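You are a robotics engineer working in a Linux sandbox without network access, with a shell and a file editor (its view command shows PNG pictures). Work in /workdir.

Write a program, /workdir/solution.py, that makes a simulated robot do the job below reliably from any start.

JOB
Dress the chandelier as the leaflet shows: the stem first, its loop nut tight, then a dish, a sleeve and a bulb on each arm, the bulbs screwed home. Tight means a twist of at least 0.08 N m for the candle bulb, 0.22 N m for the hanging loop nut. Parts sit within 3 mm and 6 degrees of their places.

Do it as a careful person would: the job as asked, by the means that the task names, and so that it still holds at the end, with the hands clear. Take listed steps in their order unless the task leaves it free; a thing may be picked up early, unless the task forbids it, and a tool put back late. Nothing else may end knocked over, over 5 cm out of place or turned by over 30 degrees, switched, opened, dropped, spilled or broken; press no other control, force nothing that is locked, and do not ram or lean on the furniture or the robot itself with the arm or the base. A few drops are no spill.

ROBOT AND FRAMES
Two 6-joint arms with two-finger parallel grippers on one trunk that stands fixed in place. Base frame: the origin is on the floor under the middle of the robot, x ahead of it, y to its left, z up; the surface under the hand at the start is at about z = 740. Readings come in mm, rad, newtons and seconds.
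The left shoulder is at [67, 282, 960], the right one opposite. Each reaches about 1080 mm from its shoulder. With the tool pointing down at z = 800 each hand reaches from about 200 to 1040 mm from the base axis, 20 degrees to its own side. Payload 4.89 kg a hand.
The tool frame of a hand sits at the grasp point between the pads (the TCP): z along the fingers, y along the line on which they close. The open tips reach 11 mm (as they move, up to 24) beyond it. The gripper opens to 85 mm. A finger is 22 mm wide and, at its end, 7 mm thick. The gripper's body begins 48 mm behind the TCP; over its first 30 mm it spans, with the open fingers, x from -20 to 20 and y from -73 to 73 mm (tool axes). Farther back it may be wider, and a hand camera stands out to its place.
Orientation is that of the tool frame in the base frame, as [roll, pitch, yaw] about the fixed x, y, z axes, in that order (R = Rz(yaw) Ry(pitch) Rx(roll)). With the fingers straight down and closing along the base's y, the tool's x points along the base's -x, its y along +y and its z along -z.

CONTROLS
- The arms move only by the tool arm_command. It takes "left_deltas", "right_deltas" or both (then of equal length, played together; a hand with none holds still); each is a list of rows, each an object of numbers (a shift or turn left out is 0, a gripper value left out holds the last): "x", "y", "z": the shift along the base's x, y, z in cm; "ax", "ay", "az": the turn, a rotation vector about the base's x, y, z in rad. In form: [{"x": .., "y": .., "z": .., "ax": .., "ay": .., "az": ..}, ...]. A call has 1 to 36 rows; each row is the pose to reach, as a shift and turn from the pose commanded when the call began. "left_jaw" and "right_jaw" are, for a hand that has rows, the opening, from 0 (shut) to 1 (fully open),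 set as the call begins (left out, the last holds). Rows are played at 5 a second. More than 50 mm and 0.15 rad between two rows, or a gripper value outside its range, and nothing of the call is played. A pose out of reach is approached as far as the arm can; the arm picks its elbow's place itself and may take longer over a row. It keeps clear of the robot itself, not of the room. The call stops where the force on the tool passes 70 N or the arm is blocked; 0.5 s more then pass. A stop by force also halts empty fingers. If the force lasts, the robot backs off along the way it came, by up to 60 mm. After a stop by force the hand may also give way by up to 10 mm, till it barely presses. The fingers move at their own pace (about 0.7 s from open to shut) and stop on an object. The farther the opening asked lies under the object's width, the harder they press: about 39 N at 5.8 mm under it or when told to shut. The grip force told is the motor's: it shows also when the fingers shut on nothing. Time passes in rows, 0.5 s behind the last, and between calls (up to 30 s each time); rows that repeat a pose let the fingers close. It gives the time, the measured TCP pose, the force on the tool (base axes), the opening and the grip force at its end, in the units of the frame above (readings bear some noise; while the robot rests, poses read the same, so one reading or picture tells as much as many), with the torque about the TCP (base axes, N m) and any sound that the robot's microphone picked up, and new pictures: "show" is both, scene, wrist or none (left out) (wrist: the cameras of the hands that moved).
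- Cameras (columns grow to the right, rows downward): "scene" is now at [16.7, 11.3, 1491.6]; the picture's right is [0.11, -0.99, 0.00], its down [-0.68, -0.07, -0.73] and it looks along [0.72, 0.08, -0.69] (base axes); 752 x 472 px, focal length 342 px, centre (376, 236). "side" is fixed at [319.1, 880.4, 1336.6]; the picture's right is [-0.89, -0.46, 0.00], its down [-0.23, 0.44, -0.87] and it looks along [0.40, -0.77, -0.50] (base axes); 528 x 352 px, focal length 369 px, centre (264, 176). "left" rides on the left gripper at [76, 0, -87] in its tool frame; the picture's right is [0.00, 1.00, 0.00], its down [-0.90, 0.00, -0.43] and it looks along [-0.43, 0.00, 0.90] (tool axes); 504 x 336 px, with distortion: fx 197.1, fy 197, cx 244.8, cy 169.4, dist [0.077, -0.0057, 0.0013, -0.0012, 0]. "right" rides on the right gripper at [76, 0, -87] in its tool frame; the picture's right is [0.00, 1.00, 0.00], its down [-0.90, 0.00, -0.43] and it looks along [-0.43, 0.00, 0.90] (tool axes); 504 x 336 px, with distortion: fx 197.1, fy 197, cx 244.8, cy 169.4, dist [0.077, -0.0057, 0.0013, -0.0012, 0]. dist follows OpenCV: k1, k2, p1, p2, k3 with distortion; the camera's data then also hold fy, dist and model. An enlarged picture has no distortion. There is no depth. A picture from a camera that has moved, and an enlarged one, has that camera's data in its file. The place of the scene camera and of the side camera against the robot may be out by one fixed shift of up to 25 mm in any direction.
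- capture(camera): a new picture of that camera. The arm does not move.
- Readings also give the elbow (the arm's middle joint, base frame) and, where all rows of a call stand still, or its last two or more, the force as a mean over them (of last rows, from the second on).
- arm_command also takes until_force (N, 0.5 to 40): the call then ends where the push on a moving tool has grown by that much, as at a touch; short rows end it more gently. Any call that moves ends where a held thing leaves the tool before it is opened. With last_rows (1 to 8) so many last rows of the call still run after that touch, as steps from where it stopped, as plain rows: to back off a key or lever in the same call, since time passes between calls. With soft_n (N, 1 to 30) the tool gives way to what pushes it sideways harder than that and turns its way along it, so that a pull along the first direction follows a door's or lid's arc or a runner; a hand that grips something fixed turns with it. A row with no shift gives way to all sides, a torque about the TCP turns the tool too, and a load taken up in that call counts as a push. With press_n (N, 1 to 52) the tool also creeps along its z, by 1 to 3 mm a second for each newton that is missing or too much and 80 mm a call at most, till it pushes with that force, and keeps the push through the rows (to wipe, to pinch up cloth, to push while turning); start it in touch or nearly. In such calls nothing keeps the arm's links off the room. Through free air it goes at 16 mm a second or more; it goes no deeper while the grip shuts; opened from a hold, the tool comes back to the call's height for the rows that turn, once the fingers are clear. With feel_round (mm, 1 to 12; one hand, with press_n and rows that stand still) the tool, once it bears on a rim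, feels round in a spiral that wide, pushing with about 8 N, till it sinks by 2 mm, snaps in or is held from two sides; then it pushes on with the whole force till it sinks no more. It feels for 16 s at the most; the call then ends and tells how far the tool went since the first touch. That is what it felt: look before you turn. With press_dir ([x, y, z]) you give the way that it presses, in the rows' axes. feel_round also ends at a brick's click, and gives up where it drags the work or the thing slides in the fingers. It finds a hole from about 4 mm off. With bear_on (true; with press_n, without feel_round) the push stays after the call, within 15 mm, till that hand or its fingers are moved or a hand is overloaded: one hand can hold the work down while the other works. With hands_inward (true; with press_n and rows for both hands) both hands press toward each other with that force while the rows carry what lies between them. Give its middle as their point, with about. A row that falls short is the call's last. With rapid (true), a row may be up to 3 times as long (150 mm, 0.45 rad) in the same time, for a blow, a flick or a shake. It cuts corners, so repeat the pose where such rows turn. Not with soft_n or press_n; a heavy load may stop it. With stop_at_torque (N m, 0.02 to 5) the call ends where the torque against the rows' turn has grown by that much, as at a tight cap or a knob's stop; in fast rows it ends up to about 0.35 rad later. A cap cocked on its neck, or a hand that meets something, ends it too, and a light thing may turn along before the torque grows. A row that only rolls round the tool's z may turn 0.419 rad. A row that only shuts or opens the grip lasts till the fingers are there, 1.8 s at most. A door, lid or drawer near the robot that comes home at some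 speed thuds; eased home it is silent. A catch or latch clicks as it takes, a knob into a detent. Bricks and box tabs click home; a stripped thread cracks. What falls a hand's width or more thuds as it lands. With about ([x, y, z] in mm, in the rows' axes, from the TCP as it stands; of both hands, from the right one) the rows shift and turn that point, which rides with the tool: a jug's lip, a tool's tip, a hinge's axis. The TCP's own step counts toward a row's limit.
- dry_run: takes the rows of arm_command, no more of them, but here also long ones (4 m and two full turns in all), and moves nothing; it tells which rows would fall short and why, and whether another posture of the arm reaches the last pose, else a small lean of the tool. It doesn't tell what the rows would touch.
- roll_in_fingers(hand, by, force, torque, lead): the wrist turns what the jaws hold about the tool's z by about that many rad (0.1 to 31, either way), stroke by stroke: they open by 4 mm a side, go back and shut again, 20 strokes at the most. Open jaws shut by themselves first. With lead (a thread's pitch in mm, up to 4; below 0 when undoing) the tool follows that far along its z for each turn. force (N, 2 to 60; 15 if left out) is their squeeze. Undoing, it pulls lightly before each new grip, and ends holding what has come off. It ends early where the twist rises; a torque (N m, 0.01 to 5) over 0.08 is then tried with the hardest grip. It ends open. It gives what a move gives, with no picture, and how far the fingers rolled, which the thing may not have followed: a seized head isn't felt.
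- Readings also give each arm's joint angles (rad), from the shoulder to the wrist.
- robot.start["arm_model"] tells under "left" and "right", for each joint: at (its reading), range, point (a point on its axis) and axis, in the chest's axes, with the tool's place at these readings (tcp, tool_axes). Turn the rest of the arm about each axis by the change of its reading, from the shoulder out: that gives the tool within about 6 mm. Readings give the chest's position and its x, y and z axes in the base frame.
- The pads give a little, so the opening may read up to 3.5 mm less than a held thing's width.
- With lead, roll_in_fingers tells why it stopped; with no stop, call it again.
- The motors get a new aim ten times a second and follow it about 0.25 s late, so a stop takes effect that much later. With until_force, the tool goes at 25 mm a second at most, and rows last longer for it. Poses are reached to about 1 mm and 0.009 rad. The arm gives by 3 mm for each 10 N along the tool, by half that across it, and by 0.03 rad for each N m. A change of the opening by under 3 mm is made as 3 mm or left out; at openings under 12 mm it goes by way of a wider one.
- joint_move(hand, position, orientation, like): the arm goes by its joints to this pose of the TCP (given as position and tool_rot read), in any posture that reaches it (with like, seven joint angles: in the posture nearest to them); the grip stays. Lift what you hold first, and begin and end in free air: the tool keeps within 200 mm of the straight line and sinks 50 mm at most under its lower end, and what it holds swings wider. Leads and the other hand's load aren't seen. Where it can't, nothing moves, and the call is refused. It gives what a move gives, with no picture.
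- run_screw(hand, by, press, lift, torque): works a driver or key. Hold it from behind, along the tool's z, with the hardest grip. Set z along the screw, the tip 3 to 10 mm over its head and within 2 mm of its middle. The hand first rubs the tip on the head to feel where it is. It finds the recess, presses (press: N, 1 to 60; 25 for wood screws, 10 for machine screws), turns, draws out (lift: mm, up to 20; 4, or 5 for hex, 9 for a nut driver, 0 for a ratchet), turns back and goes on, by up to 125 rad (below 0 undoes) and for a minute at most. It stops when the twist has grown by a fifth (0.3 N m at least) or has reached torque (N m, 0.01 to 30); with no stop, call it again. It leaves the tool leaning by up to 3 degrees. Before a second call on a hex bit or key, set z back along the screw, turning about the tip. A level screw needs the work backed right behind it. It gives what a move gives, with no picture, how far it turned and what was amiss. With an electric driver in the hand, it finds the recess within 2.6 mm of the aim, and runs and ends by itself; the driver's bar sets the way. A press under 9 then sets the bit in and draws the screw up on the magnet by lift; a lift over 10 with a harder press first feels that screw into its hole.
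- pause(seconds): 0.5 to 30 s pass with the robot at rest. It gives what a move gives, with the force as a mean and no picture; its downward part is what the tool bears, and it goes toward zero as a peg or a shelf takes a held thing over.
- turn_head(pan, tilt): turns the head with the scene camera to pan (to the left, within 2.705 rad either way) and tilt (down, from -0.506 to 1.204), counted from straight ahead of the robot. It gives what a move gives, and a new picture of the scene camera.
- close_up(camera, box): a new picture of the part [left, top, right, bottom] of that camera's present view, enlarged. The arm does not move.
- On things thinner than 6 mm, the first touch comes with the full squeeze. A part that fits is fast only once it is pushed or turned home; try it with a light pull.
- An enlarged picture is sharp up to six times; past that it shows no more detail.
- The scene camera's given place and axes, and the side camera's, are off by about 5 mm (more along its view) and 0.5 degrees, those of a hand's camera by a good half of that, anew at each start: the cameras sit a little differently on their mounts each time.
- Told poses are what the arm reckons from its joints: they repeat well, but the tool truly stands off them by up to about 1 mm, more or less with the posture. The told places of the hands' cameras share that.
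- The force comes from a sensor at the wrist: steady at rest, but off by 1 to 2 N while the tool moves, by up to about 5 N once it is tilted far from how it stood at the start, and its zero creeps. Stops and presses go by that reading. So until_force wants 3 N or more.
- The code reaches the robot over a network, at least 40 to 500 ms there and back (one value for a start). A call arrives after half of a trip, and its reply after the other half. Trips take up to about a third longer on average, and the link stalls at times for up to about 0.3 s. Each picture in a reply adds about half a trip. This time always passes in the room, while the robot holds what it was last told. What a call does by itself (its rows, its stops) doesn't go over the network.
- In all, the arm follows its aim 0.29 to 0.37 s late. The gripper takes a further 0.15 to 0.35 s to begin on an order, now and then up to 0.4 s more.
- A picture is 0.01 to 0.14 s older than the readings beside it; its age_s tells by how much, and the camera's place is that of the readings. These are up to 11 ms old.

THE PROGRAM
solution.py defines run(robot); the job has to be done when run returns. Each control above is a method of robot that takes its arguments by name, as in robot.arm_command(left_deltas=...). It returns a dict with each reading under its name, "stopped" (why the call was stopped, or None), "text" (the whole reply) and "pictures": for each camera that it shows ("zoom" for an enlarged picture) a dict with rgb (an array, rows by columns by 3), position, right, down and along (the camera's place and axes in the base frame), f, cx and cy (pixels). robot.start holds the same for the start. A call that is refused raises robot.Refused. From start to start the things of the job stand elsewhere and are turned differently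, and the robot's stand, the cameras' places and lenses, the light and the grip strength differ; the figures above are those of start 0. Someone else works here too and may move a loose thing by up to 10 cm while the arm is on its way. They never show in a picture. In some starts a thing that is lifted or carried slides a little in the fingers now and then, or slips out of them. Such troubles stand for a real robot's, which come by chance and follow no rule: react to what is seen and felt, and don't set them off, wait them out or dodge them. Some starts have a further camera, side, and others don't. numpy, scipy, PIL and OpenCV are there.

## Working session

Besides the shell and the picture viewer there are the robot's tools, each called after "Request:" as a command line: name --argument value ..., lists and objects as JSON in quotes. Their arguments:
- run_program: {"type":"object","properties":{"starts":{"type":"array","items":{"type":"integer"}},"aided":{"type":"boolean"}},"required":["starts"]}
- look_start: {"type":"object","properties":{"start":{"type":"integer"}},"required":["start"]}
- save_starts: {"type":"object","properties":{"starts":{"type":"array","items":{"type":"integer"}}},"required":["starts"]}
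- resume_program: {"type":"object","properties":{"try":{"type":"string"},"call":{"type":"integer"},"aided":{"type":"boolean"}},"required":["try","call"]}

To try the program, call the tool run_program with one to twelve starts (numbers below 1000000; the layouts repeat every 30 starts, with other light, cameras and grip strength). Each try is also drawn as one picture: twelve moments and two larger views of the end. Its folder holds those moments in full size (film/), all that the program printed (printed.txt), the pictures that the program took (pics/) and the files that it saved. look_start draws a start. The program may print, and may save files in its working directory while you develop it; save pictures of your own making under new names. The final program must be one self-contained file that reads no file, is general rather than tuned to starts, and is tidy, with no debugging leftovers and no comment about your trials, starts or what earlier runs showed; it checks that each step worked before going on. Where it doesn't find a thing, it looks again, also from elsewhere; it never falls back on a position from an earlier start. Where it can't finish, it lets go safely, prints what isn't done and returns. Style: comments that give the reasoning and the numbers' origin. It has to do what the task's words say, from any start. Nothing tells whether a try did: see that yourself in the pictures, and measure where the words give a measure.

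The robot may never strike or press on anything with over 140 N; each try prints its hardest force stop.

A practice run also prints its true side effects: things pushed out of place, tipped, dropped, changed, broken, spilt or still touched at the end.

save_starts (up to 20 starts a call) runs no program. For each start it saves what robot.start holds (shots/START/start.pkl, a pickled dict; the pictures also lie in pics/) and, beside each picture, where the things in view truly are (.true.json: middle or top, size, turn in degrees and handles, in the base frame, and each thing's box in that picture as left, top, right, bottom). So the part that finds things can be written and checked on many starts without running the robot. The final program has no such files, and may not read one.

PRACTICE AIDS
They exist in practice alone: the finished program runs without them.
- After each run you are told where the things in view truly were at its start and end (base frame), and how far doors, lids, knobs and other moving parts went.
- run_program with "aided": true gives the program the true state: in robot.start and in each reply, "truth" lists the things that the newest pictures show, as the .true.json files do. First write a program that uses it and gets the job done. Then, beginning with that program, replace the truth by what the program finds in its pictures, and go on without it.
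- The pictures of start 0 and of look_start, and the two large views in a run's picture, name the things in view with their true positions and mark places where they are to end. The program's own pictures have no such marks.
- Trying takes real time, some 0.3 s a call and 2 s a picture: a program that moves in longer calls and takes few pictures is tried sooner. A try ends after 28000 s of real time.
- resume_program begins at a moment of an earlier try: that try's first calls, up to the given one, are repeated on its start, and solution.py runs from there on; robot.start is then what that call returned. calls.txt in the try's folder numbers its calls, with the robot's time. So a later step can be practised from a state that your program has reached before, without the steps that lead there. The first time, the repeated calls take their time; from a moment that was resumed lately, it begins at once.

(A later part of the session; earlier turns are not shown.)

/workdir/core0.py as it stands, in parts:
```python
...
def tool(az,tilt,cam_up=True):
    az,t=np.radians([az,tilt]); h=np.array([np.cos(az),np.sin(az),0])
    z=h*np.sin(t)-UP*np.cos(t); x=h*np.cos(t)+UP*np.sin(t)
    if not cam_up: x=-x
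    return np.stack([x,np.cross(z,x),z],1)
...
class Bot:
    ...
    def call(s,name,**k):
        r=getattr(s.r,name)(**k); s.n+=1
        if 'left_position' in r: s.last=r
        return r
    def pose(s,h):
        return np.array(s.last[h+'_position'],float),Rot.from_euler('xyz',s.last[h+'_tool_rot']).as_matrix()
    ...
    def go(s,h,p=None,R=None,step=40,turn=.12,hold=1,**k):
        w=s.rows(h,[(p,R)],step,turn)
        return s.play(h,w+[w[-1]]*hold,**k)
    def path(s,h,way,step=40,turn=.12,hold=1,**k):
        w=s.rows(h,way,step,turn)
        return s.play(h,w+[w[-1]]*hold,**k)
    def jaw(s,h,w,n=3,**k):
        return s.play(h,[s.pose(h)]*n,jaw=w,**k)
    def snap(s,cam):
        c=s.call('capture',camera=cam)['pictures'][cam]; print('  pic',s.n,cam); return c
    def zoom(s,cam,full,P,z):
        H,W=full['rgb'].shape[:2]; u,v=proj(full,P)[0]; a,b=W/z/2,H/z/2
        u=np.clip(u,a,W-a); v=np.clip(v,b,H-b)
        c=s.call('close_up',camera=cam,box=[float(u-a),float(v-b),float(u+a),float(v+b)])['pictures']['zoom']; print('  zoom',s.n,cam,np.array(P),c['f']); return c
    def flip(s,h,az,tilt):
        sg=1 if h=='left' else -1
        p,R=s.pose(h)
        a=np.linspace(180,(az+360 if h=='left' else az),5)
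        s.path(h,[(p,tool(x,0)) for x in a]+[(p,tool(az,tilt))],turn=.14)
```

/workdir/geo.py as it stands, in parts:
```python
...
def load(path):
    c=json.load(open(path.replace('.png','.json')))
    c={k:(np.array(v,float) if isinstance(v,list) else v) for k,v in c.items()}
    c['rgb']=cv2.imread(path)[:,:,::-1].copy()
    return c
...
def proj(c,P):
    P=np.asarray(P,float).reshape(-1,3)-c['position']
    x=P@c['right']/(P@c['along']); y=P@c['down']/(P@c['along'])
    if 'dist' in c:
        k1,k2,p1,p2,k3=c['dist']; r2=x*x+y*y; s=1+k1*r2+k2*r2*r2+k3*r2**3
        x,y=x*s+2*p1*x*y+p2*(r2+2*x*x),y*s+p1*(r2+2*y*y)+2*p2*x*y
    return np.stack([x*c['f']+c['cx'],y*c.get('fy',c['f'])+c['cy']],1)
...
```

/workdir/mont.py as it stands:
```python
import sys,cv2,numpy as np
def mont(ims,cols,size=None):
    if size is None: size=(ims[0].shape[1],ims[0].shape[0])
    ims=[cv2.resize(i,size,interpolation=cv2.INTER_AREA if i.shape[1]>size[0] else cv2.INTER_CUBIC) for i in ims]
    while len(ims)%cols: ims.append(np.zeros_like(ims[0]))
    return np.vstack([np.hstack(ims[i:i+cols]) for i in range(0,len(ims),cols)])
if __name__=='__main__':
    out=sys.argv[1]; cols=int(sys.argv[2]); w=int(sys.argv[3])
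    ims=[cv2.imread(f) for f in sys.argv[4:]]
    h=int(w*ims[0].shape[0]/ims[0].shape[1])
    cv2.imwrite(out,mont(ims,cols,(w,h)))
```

Request:
run_program --starts '[1]' --aided true

```text
start 1: the program ran to its end; ended at 27 s after 36 calls; force stops 0; side effects: none; picture: runs/004_start1/film.png
truly, at the start (base frame, mm): blue drip dish middle [845.0, 181.0, 748.0], turned -102.0 degrees; candle sleeve middle [890.0, 419.0, 778.0], turned -90.0 degrees; blue drip dish middle [706.0, 264.0, 748.0], turned -108.0 degrees; candle sleeve middle [890.0, 355.0, 778.0], turned -90.0 degrees; blue drip dish middle [708.0, 383.0, 748.0], turned -117.0 degrees; candle sleeve middle [890.0, 291.0, 778.0], turned -90.0 degrees; blue drip dish middle [787.0, 277.0, 748.0], turned -86.0 degrees; candle sleeve middle [950.0, 387.0, 778.0], turned -90.0 degrees; blue drip dish middle [794.0, 407.0, 748.0], turned -103.0 degrees; candle sleeve middle [950.0, 323.0, 778.0], turned -90.0 degrees; brass collar middle [702.0, -156.0, 747.0], turned -73.0 degrees; blue pottery vase middle [730.0, -267.0, 767.0], turned -103.0 degrees; white china bead middle [821.0, -241.0, 757.0], turned -89.0 degrees; brass crown middle [810.0, -127.0, 748.0], turned -56.0 degrees; candle bulb middle [890.0, -231.0, 791.0], turned -90.0 degrees; candle bulb middle [890.0, -295.0, 791.0], turned -90.0 degrees
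truly, at the end (base frame, mm): blue drip dish middle [845.0, 181.0, 748.0], turned -102.0 degrees; candle sleeve middle [890.0, 419.0, 778.0], turned -90.0 degrees; blue drip dish middle [706.0, 264.0, 748.0], turned -108.0 degrees; candle sleeve middle [890.0, 355.0, 778.0], turned -90.0 degrees; blue drip dish middle [708.0, 383.0, 748.0], turned -117.0 degrees; candle sleeve middle [890.0, 291.0, 778.0], turned -90.0 degrees; blue drip dish middle [787.0, 277.0, 748.0], turned -86.0 degrees; candle sleeve middle [950.0, 387.0, 778.0], turned -90.0 degrees; blue drip dish middle [794.0, 407.0, 748.0], turned -103.0 degrees; candle sleeve middle [950.0, 323.0, 778.0], turned -90.0 degrees; brass collar middle [702.0, -156.0, 747.0], turned -73.0 degrees; blue pottery vase middle [730.0, -267.0, 767.0], turned -103.0 degrees; white china bead middle [821.0, -241.0, 757.0], turned -89.0 degrees; brass crown middle [810.0, -127.0, 748.0], turned -56.0 degrees; candle bulb middle [890.0, -231.0, 791.0], turned -90.0 degrees; candle bulb middle [890.0, -295.0, 791.0], turned -90.0 degrees
0.6] F [-1.0, 0.2, -1.9] T [0.1, -0.23, -0.1] w 85.1 g 0.0 
  pic 7 right
  zoom 8 right [840.  30. 953.] 1189.5
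9 t 11.3 right [ 840.    29.7 1000.2] err [ 0.  -0.3  0.2] F [-0.7, -0.6, -2.2] T [0.21, -0.22, -0.03] w 85.1 g 0.0 
t: 11.3
left_position: [637.4, 380.4, 1124.0]
left_tool_rot: [3.142, 0.0, 3.141]
left_wrist_force: [0.2, 0.0, 0.2]
left_ft_torque: [0.0, 0.03, -0.01]
left_gripper_width: 85.1
left_grip_force: 0.1
left_joint angles: [-0.166, 0.169, 0.0, 1.435, 1.602, 1.571, -0.166]
left_elbow: [131.9, 424.9, 1378.7]
right_position: [840.0, 29.7, 1000.2]
right_tool_rot: [3.14, -0.786, 0.787]
right_wrist_force: [-0.7, -0.6, -2.2]
right_ft_torque: [0.21, -0.22, -0.03]
right_gripper_width: 85.1
right_grip_force: 0.0
right_joint angles: [0.279, 0.759, 0.0, 1.241, 2.719, 1.222, 2.768]
right_elbow: [339.1, -332.0, 1268.0]
right joints allow a turn about the tool's z of: [0.175, -5.76]
chest position: [-0.0, 0.1, 959.9]
chest axes: [[1.0, 0.0, 0.0], [0.0, 1.0, 0.0], [0.0, 0.0, 1.0]]
head pan, tilt: [0.105, 0.742]
  pic 10 right
  zoom 11 right [840.  30. 953.] 1189.5
  zoom 12 right [739.  -43.5 884. ] 1218.1
  zoom 13 right [965.  30. 884.] 1170.1
  zoom 14 scene [ 810.    -0.3 1060.2] 1166.5
  zoom 15 side [ 810.    -0.3 1060.2] 1775.7
16 t 14.2 right [ 759.8 -200.2 1000.1] err [-0.2 -0.2  0.1] F [-0.6, 0.1, -2.3] T [0.16, -0.21, -0.07] w 85.1 g 0.2 
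  pic 17 right
18 t 15.8 right [ 759.9 -200.   900. ] err [-0.1  0.   0. ] F [-0.7, -0.4, -1.3] T [0.15, -0.16, -0.03] w 85.1 g 0.1 
  pic 19 right
  zoom 20 right [ 702 -156  750] 992.2
  zoom 21 right [ 730 -267  770] 1012.1
  zoom 22 right [ 821 -241  760] 985.2
  zoom 23 right [ 810 -127  750] 974.8
  zoom 24 right [ 890 -231  800] 979.5
25 t 18.3 right [ 620.6 -299.8  999.3] err [ 0.6  0.2 -0.7] F [-0.1, -0.1, -2.3] T [0.19, -0.17, -0.05] w 85.1 g 0.1 
26 t 20.2 left [ 599.2  250.2 1000.4] err [-0.8  0.2  0.4] F [0.2, 0.1, -0.4] T [0.0, 0.03, -0.01] w 85.1 g 0.0 
27 t 22.7 left [600.6 250.5 900.1] err [0.6 0.5 0.1] F [0.3, -1.0, -0.1] T [0.14, -0.05, 0.16] w 85.1 g 0.1 
28 t 24.3 left [620.  299.3 799.7] err [ 0.  -0.7 -0.3] F [0.5, -1.4, 0.1] T [0.18, -0.01, 0.2] w 85.1 g 0.0 
  pic 29 left
  zoom 30 left [890 355 780] 790.4
31 t 26.6 left [619.8 100.2 899.8] err [-0.2  0.2 -0.2] F [0.7, -0.3, -0.1] T [0.08, -0.01, 0.06] w 85.1 g 0.0 
  pic 32 left
  zoom 33 left [840  30 930] 1191.7
  zoom 34 left [840  30 820] 974.8
  zoom 35 left [739.  103.5 850. ] 782.2
  zoom 36 left [ 590.4 -329.7 1059.6] 305.9
```

```bash
cd /workdir; head -c 1500 runs/004_start1/printed.txt; ls runs/004_start1/pics | grep png | tr '\n' ' '; cat > sheet.py <<'E'
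import sys,glob,cv2,numpy as np,os
from mont import mont
# sheet.py run cols width ids...
d=glob.glob('runs/%s*'%sys.argv[1])[0]; cols=int(sys.argv[2]); w=int(sys.argv[3]); ims=[]
ids=[]
for a in sys.argv[4:]:
    if '-' in a: x,y=a.split('-'); ids+=range(int(x),int(y)+1)
    else: ids.append(int(a))
for i in ids:
    for f in sorted(glob.glob(d+'/pics/%03d_*.png'%i)):
        im=cv2.resize(cv2.imread(f),(w,w*2//3),interpolation=cv2.INTER_AREA if w<504 else cv2.INTER_CUBIC); cv2.putText(im,os.path.basename(f)[:-4],(3,14),0,.5,(0,255,255),1); ims.append(im)
cv2.imwrite('v/a.png',mont(ims,cols))
E
python3 sheet.py 004 3 504 1-12
```

```text
[{'name': 'blue drip dish', 'centre': [845.0, 181.0, 748.0], 'size': [56.0, 56.0, 16.0], 'yaw': -102.0, 'tilt': 0, 'foot_top_z': [740.0, 756.0]}, {'name': 'candle sleeve', 'centre': [890.0, 419.0, 778.0], 'size': [28.0, 26.0, 60.0], 'yaw': -90.0, 'tilt': 0, 'foot_top_z': [748.0, 808.0]}, {'name': 'blue drip dish', 'centre': [706.0, 264.0, 748.0], 'size': [56.0, 56.0, 16.0], 'yaw': -108.0, 'tilt': 0, 'foot_top_z': [740.0, 756.0]}, {'name': 'candle sleeve', 'centre': [890.0, 355.0, 778.0], 'size': [28.0, 26.0, 60.0], 'yaw': -90.0, 'tilt': 0, 'foot_top_z': [748.0, 808.0]}, {'name': 'blue drip dish', 'centre': [708.0, 383.0, 748.0], 'size': [56.0, 56.0, 16.0], 'yaw': -117.0, 'tilt': 0, 'foot_top_z': [740.0, 756.0]}, {'name': 'candle sleeve', 'centre': [890.0, 291.0, 778.0], 'size': [28.0, 26.0, 60.0], 'yaw': -90.0, 'tilt': 0, 'foot_top_z': [748.0, 808.0]}, {'name': 'blue drip dish', 'centre': [787.0, 277.0, 748.0], 'size': [56.0, 56.0, 16.0], 'yaw': -86.0, 'tilt': 0, 'foot_top_z': [740.0, 756.0]}, {'name': 'candle sleeve', 'centre': [950.0, 387.0, 778.0], 'size': [28.0, 26.0, 60.0], 'yaw': -90.0, 'tilt': 0, 'foot_top_z': [748.0, 808.0]}, {'name':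 'blue drip dish', 'centre': [794.0, 407.0, 748.0], 'size': [56.0, 56.0, 16.0], 'yaw': -103.0, 'tilt': 0, 'foot_top_z': [740.0, 756.0]}, {'name': 'candle sleeve', 'centre': [950.0, 323.0, 778.0], 'size': [28.0, 26.0, 60.0], 'yaw': -90.0, 'tilt': 0, 'foot_top_z': [748.0, 808.0]}, {'name': 'brass collar', 'centre': [702.0, -156.0, 747.0], '000_left.png 000_right.png 000_scene.png 000_side.png 003_scene.png 004_zoom.png 005_side.png 006_zoom.png 008_right.png 009_zoom.png 011_right.png 013_zoom.png 014_zoom.png 015_zoom.png 016_zoom.png 017_zoom.png 019_right.png 021_right.png 022_zoom.png 023_zoom.png 024_zoom.png 025_zoom.png 026_zoom.png 033_left.png 034_zoom.png 036_left.png 037_zoom.png 038_zoom.png 039_zoom.png 040_zoom.png 
```

View /workdir/v/a.png

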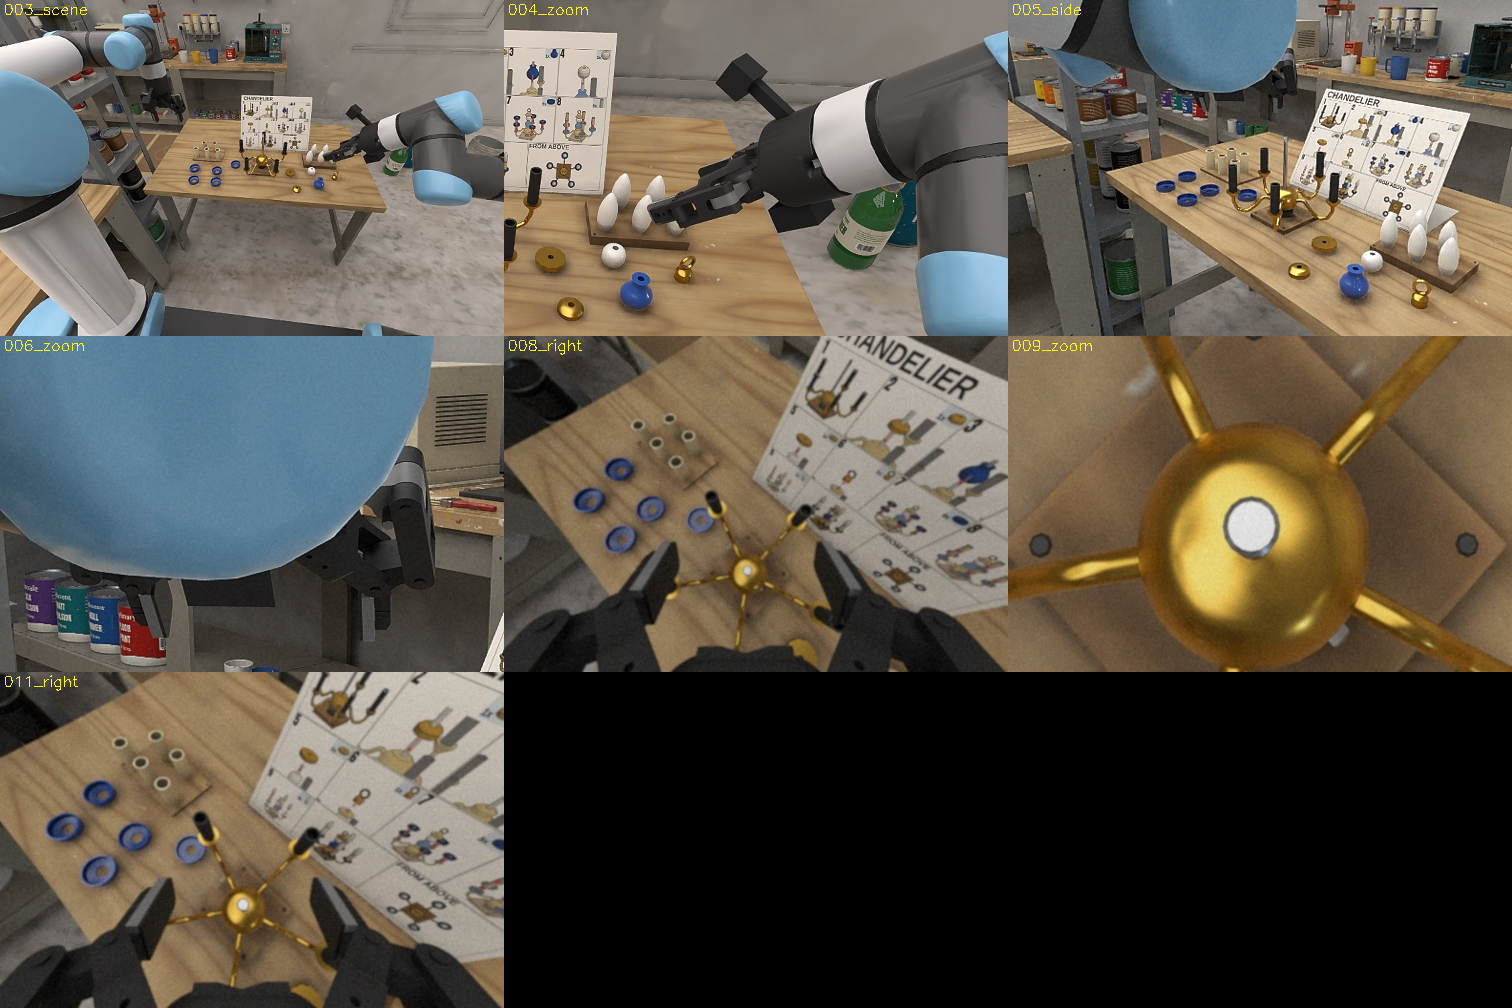

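```bash
cd /workdir; python3 sheet.py 004 3 560 13-40
```

```text
(no output)
```

View /workdir/v/a.png

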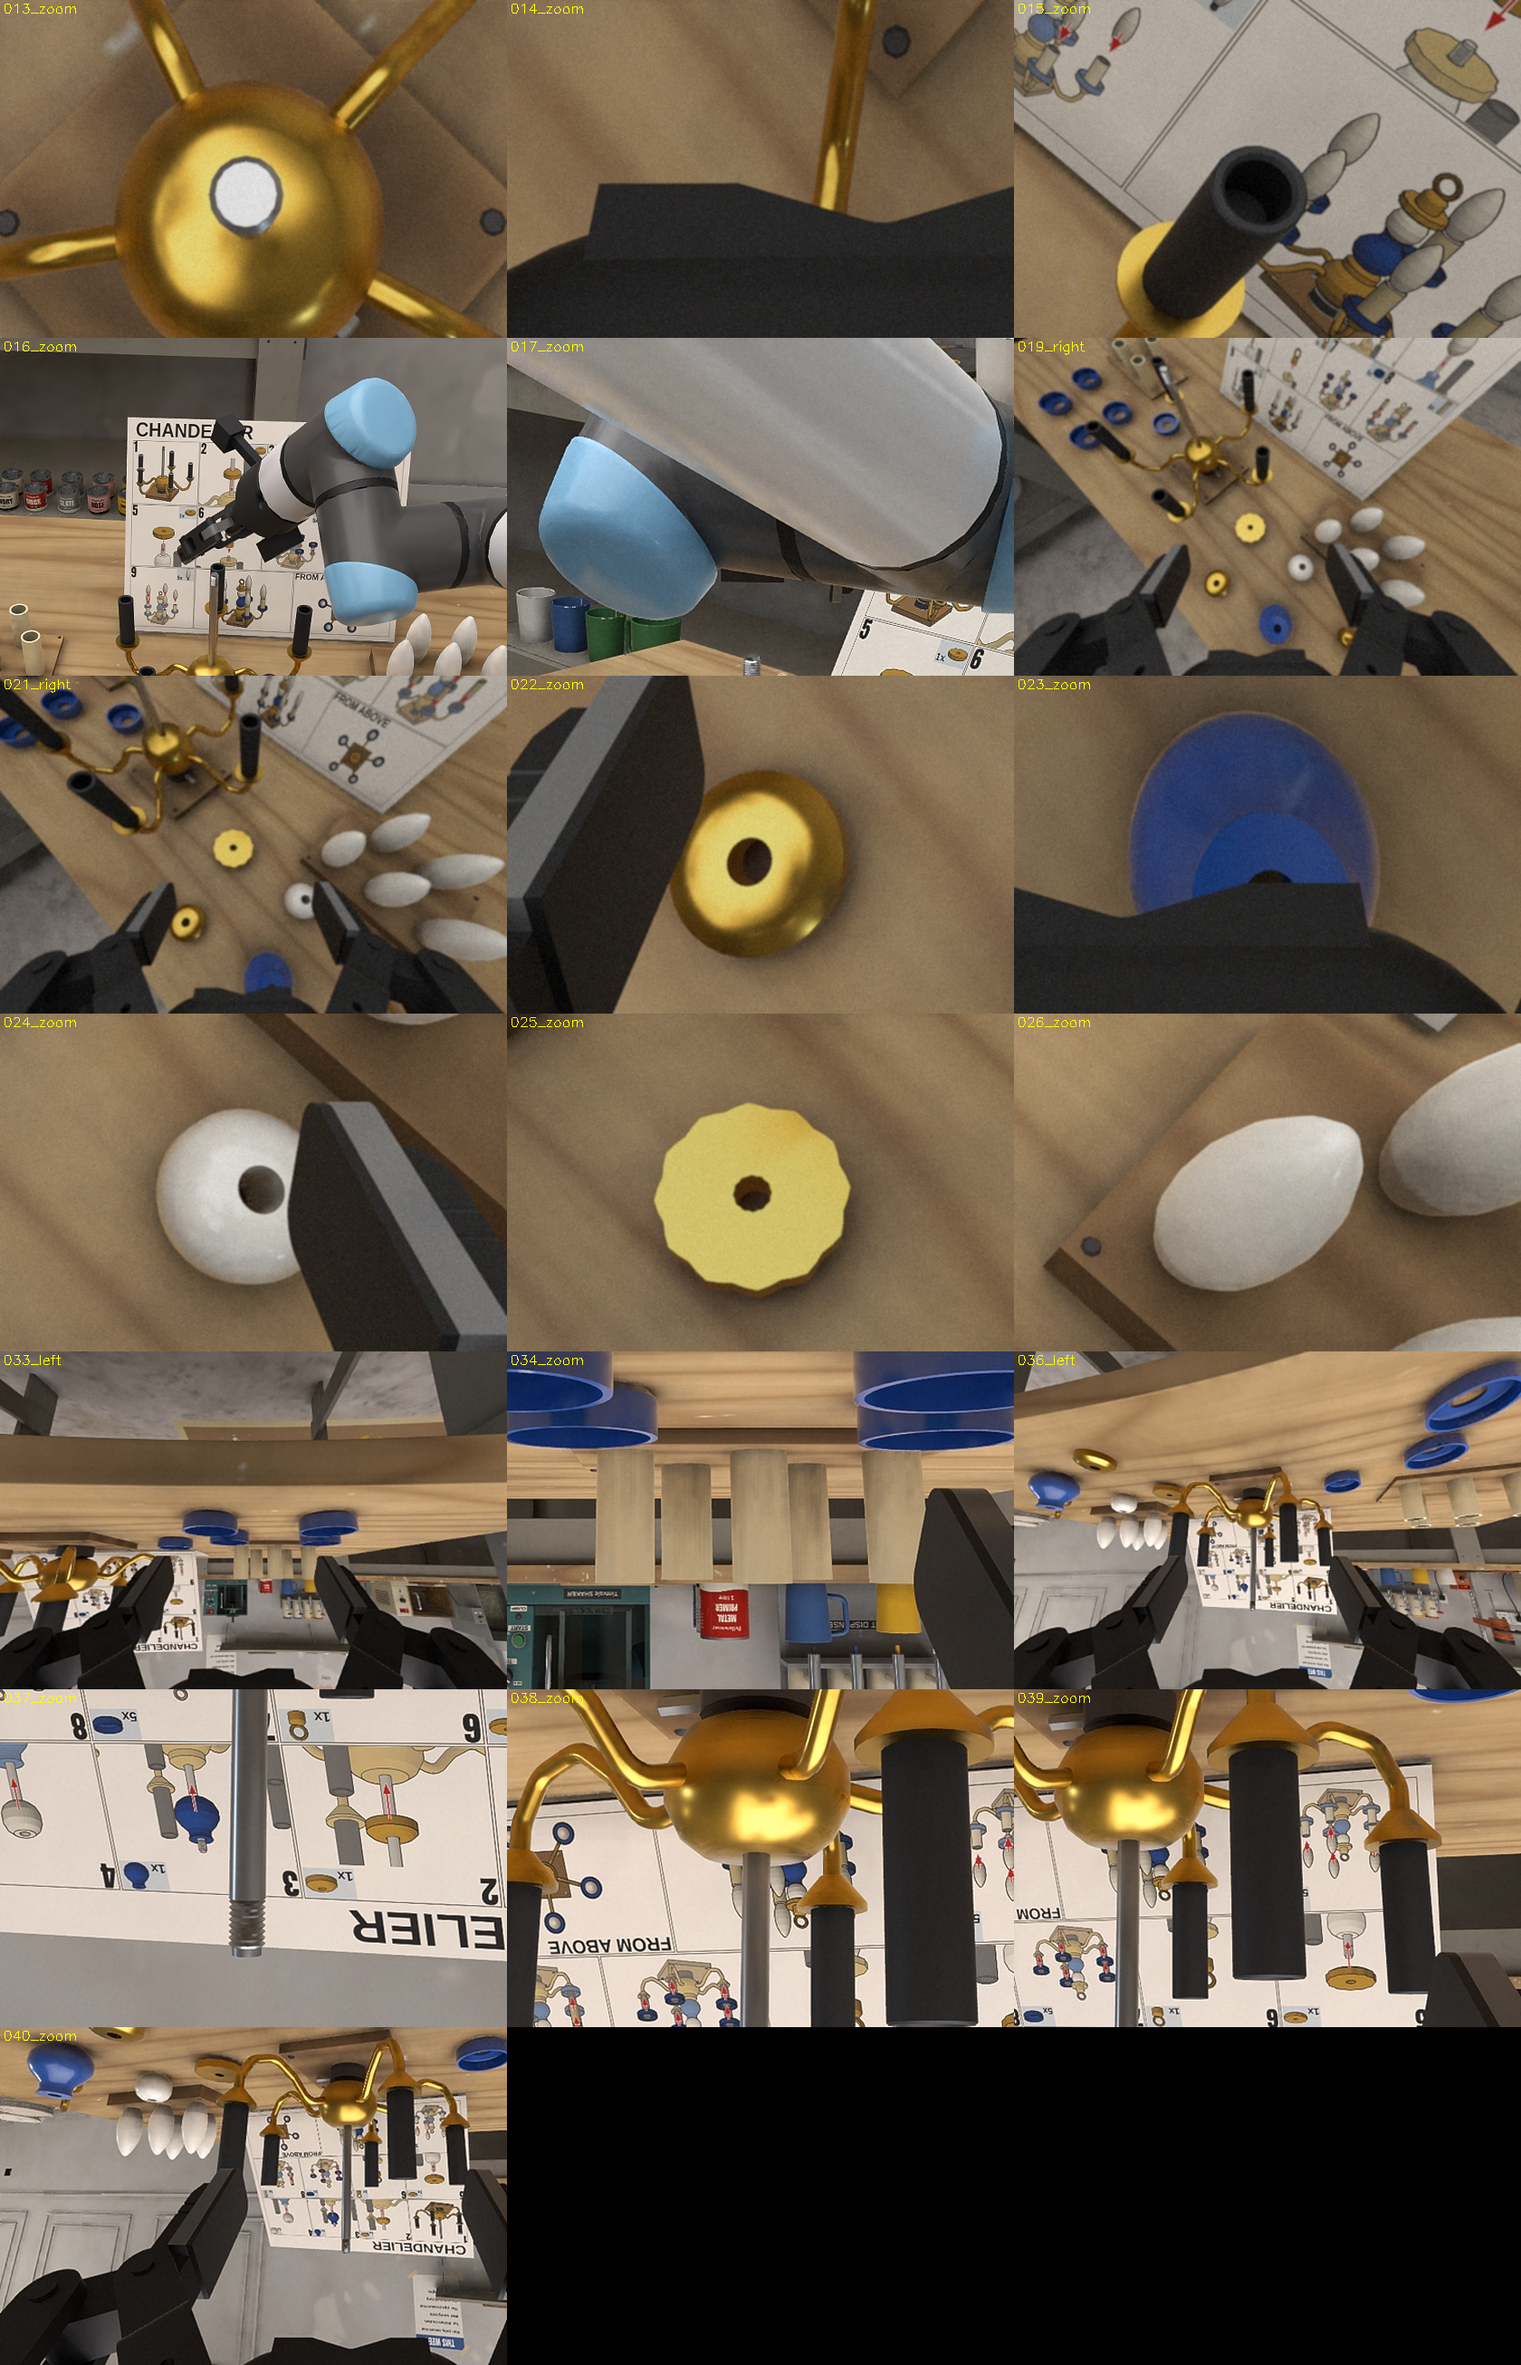

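```bash
cd /workdir; cat > exp.py <<'E'
def run(robot):
    b=Bot(robot)
    h='right'
    b.flip(h,45,45)
    b.path(h,[([600,-100,1250],tool(70,45)),([600,0,1400],tool(90,40))])
    print(b.last['text'])
    r=b.call('turn_head',pan=0.0,tilt=0.1); sc=r['pictures']['scene']
    p,R=b.pose(h); b.zoom('scene',sc,p-70*R[:,2],3);b.zoom('scene',sc,p-140*R[:,2]+[0,0,-30],1.8)
    b.jaw(h,30); b.zoom('scene',sc,p-50*R[:,2],4)
    b.jaw(h,85)
    b.go(h,[600,0,1400],tool(90,40)@Rot.from_rotvec([0,0,-np.pi/2]).as_matrix())
    print(b.last['text'])
    p,R=b.pose(h); b.zoom('scene',sc,p-70*R[:,2],2.5)
    for w in (56,30,0):
        b.jaw(h,w);  b.zoom('scene',sc,p-70*R[:,2],2.5)
    b.jaw(h,85)
    b.path(h,[([600,-100,1250],tool(0,0,False)),([520,-250,1000],tool(0,30,False)),([540,-200,800],tool(0,50,False))])
    c=b.snap(h)
    for P in ([702,-156,750],[730,-267,770],[821,-241,760],[810,-127,750]): b.zoom(h,c,P,6)
    b.go(h,[560,-360,800],tool(0,50,False))
    c=b.snap(h)
    b.zoom(h,c,[760,-345,765],6)
    b.zoom(h,c,[890,-359,790],4)
    # lift a bulb with an upright hand
    b.path(h,[([560,-360,950],tool(0,0,False)),([890,-359,900],tool(90,0,False))],jaw=55)
    b.go(h,[890,-359,798],step=15,until_force=8)
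    b.jaw(h,25,5)
    b.go(h,[890,-359,880],step=10)
    b.path(h,[([700,-200,1000],tool(0,0,False)),([650,0,1000],None)])
    c=b.snap(h)
    h='left'
    b.path(h,[([600,300,1050],tool(0,0,False)),([650,130,975],tool(-90,50,False))])
    c=b.snap(h); b.zoom(h,c,[650,0,985],3); b.zoom(h,c,[650,0,955],6)
    b.go(h,[600,300,1050],tool(0,0,False))
E
cat core0.py exp.py > solution.py
```

```text
(no output)
```

Request:
run_program --starts '[1]' --aided true

```text
start 1: the program ran to its end; ended at 64 s after 38 calls; force stops 0; side effects: ch bulb2 is still touched; picture: runs/005_start1/film.png
truly, at the start (base frame, mm): blue drip dish middle [845.0, 181.0, 748.0], turned -102.0 degrees; candle sleeve middle [890.0, 419.0, 778.0], turned -90.0 degrees; blue drip dish middle [706.0, 264.0, 748.0], turned -108.0 degrees; candle sleeve middle [890.0, 355.0, 778.0], turned -90.0 degrees; blue drip dish middle [708.0, 383.0, 748.0], turned -117.0 degrees; candle sleeve middle [890.0, 291.0, 778.0], turned -90.0 degrees; blue drip dish middle [787.0, 277.0, 748.0], turned -86.0 degrees; candle sleeve middle [950.0, 387.0, 778.0], turned -90.0 degrees; blue drip dish middle [794.0, 407.0, 748.0], turned -103.0 degrees; candle sleeve middle [950.0, 323.0, 778.0], turned -90.0 degrees; brass collar middle [702.0, -156.0, 747.0], turned -73.0 degrees; blue pottery vase middle [730.0, -267.0, 767.0], turned -103.0 degrees; white china bead middle [821.0, -241.0, 757.0], turned -89.0 degrees; brass crown middle [810.0, -127.0, 748.0], turned -56.0 degrees; candle bulb middle [890.0, -231.0, 791.0], turned -90.0 degrees; candle bulb middle [890.0, -295.0, 791.0], turned -90.0 degrees
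truly, at the end (base frame, mm): blue drip dish middle [845.0, 181.0, 748.0], turned -102.0 degrees; candle sleeve middle [890.0, 419.0, 778.0], turned -90.0 degrees; blue drip dish middle [706.0, 264.0, 748.0], turned -108.0 degrees; candle sleeve middle [890.0, 355.0, 778.0], turned -90.0 degrees; blue drip dish middle [708.0, 383.0, 748.0], turned -117.0 degrees; candle sleeve middle [890.0, 291.0, 778.0], turned -90.0 degrees; blue drip dish middle [787.0, 277.0, 748.0], turned -86.0 degrees; candle sleeve middle [950.0, 387.0, 778.0], turned -90.0 degrees; blue drip dish middle [794.0, 407.0, 748.0], turned -103.0 degrees; candle sleeve middle [950.0, 323.0, 778.0], turned -90.0 degrees; brass collar middle [702.0, -156.0, 747.0], turned -73.0 degrees; blue pottery vase middle [730.0, -267.0, 767.0], turned -103.0 degrees; white china bead middle [821.0, -241.0, 757.0], turned -89.0 degrees; brass crown middle [810.0, -127.0, 748.0], turned -56.0 degrees; candle bulb middle [890.0, -231.0, 791.0], turned -90.0 degrees; candle bulb middle [890.0, -295.0, 791.0], turned -90.0 degrees
.1]
right_tool_rot: [2.44, 0.003, -3.138]
right_wrist_force: [-0.3, -0.1, -2.1]
right_ft_torque: [0.23, -0.03, -0.03]
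right_gripper_width: 85.1
right_grip_force: 0.2
right_joint angles: [0.229, 0.379, 0.0, 0.623, 1.192, 0.89, 0.291]
right_elbow: [210.9, -378.0, 1354.8]
right joints allow a turn about the tool's z of: [2.618, -3.316]
chest position: [-0.0, 0.1, 959.9]
chest axes: [[1.0, 0.0, 0.0], [0.0, 1.0, 0.0], [0.0, 0.0, 1.0]]
head pan, tilt: [0.0, 0.101]
  zoom 10 scene [ 600.1   -45.48 1453.57] 729.0
11 t 20.8 right [ 600.1   -0.2 1400.1] err [0.  0.1 0. ] F [-0.3, 0.3, -2.3] T [0.19, -0.03, -0.04] w 56.4 g 0.1 
  zoom 12 scene [ 600.1   -45.48 1453.57] 729.0
13 t 22.8 right [ 600.1   -0.2 1400.1] err [0. 0. 0.] F [-0.1, -0.3, -2.3] T [0.27, 0.0, -0.01] w 30.4 g 0.0 
  zoom 14 scene [ 600.1   -45.48 1453.57] 729.0
15 t 24.8 right [ 600.1   -0.2 1400.1] err [0. 0. 0.] F [-0.1, 0.2, -2.2] T [0.21, -0.01, -0.01] w 0.0 g 18.2 
  zoom 16 scene [ 600.1   -45.48 1453.57] 729.0
17 t 27.3 right [ 600.1   -0.2 1400.1] err [0. 0. 0.] F [-0.3, 0.0, -2.1] T [0.22, -0.03, -0.04] w 85.1 g 0.0 
18 t 32.2 right [ 539.6 -200.3  800.4] err [-0.4 -0.3  0.4] F [0.0, 0.4, -0.5] T [-0.03, -0.05, -0.06] w 85.1 g 0.0 
  pic 19 right
  zoom 20 right [ 702 -156  750] 1171.7
  zoom 21 right [ 730 -267  770] 1176.7
  zoom 22 right [ 821 -241  760] 1178.3
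  zoom 23 right [ 810 -127  750] 1175.1
24 t 34.6 right [ 560.5 -359.6  799.8] err [ 0.5  0.4 -0.2] F [-0.2, 1.1, -0.7] T [-0.08, -0.09, -0.13] w 85.1 g 0.1 
  pic 25 right
  zoom 26 right [ 760 -345  765] 1176.7
  zoom 27 right [ 890 -359  790] 791.2
28 t 40.2 right [ 889.5 -359.2  899.8] err [-0.5 -0.2 -0.2] F [0.1, 0.1, -0.9] T [-0.03, 0.01, 0.0] w 55.1 g 0.0 
29 t 45.2 right [ 890.5 -359.1  798.3] err [ 0.5 -0.1  0.3] F [0.1, 0.4, 0.2] T [-0.05, 0.01, 0.0] w 55.1 g 0.1 
30 t 47.5 right [ 890.5 -359.1  798.5] err [0.  0.  0.2] F [0.4, 0.4, 0.1] T [-0.06, 0.05, 0.0] w 33.3 g 21.1 
31 t 50.2 right [ 889.7 -358.9  879.9] err [-0.3  0.1 -0.1] F [1.0, -0.1, -0.2] T [0.01, 0.15, 0.01] w 33.3 g 20.2 
32 t 55.1 right [ 649.6    0.1 1000. ] err [-0.4  0.1  0. ] F [0.4, 0.7, -0.3] T [-0.1, 0.06, -0.02] w 33.3 g 20.9 
  pic 33 right
34 t 59.7 left [649.8 129.5 975.2] err [-0.2 -0.5  0.2] F [-0.2, 0.0, 0.1] T [-0.03, -0.05, 0.05] w 85.1 g 0.1 
  pic 35 left
  zoom 36 left [650   0 985] 599.3
  zoom 37 left [650   0 955] 1180.0
38 t 63.8 left [ 600.4  300.7 1050.2] err [0.4 0.7 0.2] F [-0.4, 0.4, 0.1] T [-0.04, -0.06, -0.01] w 85.1 g 0.0
```

```bash
cd /workdir; ls runs/005_start1/pics | grep png | tr '\n' ' '; grep -n "^[0-9]* t" runs/005_start1/printed.txt | head; cat >> geo.py <<'E'
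def rectify(c,O,ex,ey,xr,yr,s,grid=10):
    xs=np.arange(xr[0],xr[1],1/s); ys=np.arange(yr[1],yr[0],-1/s)
    X,Y=np.meshgrid(xs,ys); P=np.array(O)+X[...,None]*ex+Y[...,None]*ey
    uv=proj(c,P.reshape(-1,3)).reshape(*X.shape,2).astype('f4')
    im=cv2.remap(c['rgb'][:,:,::-1],uv[...,0]-.5,uv[...,1]-.5,cv2.INTER_CUBIC).copy()
    im=(255*(im/255.)**.7).astype('u1'); o=im.copy()
    for x in range(int(np.ceil(xr[0]/grid))*grid,int(xr[1])+1,grid):
        u=int(round((x-xr[0])*s)); cv2.line(o,(u,0),(u,im.shape[0]),(0,255,0),1)
        if x%(2*grid)==0: cv2.putText(im,str(x),(u-10,12),0,.4,(0,0,255),1);cv2.putText(o,str(x),(u-10,12),0,.4,(0,0,255),1)
    for y in range(int(np.ceil(yr[0]/grid))*grid,int(yr[1])+1,grid):
        v=int(round((yr[1]-y)*s)); cv2.line(o,(0,v),(im.shape[1],v),(0,255,0),1)
        if y%(2*grid)==0: cv2.putText(im,str(y),(0,v+4),0,.4,(0,0,255),1);cv2.putText(o,str(y),(0,v+4),0,.4,(0,0,255),1)
    return cv2.addWeighted(im,.75,o,.25,0)
def side(c,P,r,zr,s,grid=5):
    P=np.array([P[0],P[1],0.]); d=P-c['position']; d[2]=0; d/=np.linalg.norm(d)
    return rectify(c,P,np.array([d[1],-d[0],0]),np.array([0,0,1.]),(-r,r),zr,s,grid)
E
```

```text
000_left.png 000_right.png 000_scene.png 000_side.png 004_scene.png 005_zoom.png 006_zoom.png 008_zoom.png 012_zoom.png 014_zoom.png 016_zoom.png 019_zoom.png 023_right.png 024_zoom.png 025_zoom.png 026_zoom.png 027_zoom.png 029_right.png 030_zoom.png 031_zoom.png 040_right.png 042_left.png 043_zoom.png 044_zoom.png 1:1 t 6.3 right [ 520.6 -207.1 1117.6] err [0.4 0.7 0.5] F [-0.8, -0.6, -1.9] T [0.2, -0.21, -0.04] w 85.1 g 0.1 
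2:2 t 9.2 right [ 599.5    0.3 1398.9] err [-0.5  0.3 -1.1] F [-1.1, 0.0, -1.9] T [0.19, -0.12, -0.13] w 85.1 g 0.1 
26:6 t 12.9 right [ 599.8    0.1 1399. ] err [0. 0. 0.] F [-1.3, -0.1, -2.3] T [0.24, -0.14, -0.15] w 29.7 g 0.0 
28:8 t 15.1 right [ 599.8    0.1 1399. ] err [0. 0. 0.] F [-1.4, 0.1, -2.1] T [0.21, -0.15, -0.16] w 85.1 g 0.0 
29:9 t 18.8 right [ 600.1   -0.3 1400.1] err [ 0.1 -0.3  0.1] F [-0.3, -0.1, -2.1] T [0.23, -0.03, -0.03] w 85.1 g 0.2 
52:11 t 20.8 right [ 600.1   -0.2 1400.1] err [0.  0.1 0. ] F [-0.3, 0.3, -2.3] T [0.19, -0.03, -0.04] w 56.4 g 0.1 
54:13 t 22.8 right [ 600.1   -0.2 1400.1] err [0. 0. 0.] F [-0.1, -0.3, -2.3] T [0.27, 0.0, -0.01] w 30.4 g 0.0 
56:15 t 24.8 right [ 600.1   -0.2 1400.1] err [0. 0. 0.] F [-0.1, 0.2, -2.2] T [0.21, -0.01, -0.01] w 0.0 g 18.2 
58:17 t 27.3 right [ 600.1   -0.2 1400.1] err [0. 0. 0.] F [-0.3, 0.0, -2.1] T [0.22, -0.03, -0.04] w 85.1 g 0.0 
59:18 t 32.2 right [ 539.6 -200.3  800.4] err [-0.4 -0.3  0.4] F [0.0, 0.4, -0.5] T [-0.03, -0.05, -0.06] w 85.1 g 0.0 
```

```bash
cd /workdir; python3 - <<'E'
from geo import *
from kin import tool
from scipy.spatial.transform import Rotation as Rot
L=lambda n:load('runs/005_start1/pics/%s.png'%n)
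R=tool(90,40); p=np.array([599.5,.3,1399])
a=rectify(L('006_zoom'),p,-R[:,2],R[:,0],(-40,330),(-180,120),2.2)
b=rectify(L('008_zoom'),p,-R[:,2],R[:,0],(-40,160),(-110,110),3)
R2=R@Rot.from_rotvec([0,0,-np.pi/2]).as_matrix(); p=np.array([600.1,-.2,1400.1])
cs=[rectify(L(n),p,-R2[:,2],R2[:,1],(-40,140),(-90,90),2.6) for n in('012_zoom','014_zoom','016_zoom')]
top=np.hstack([a,b[:a.shape[0]]]); bot=np.hstack(cs)
W=max(top.shape[1],bot.shape[1]); pad=lambda i:np.pad(i,((0,0),(0,W-i.shape[1]),(0,0)))
cv2.imwrite('v/a.png',np.vstack([pad(top),pad(bot)]))
ims=[side(L('024_zoom'),(702,-156),30,(730,805),6),side(L('025_zoom'),(730,-267),32,(730,805),6),side(L('026_zoom'),(821,-241),28,(730,805),6),side(L('027_zoom'),(810,-127),32,(730,805),6)]
top=np.hstack(ims)
L4=lambda n:load('runs/004_start1/pics/%s.png'%n)
ims=[side(L('043_zoom'),(649.6,0.1),25,(935,1050),6),side(L('044_zoom'),(649.6,.1),16,(935,992.5),12),side(L4('037_zoom'),(840,30),12,(905,962.5),12),side(L4('038_zoom'),(840,30),36,(750,865),6)]
bot=np.hstack([i[:690] for i in ims])
W=max(top.shape[1],bot.shape[1]); pad=lambda i:np.pad(i,((0,0),(0,W-i.shape[1]),(0,0)))
cv2.imwrite('v/b.png',np.vstack([pad(top),pad(bot)]))
E
```

```text
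(no output)
```

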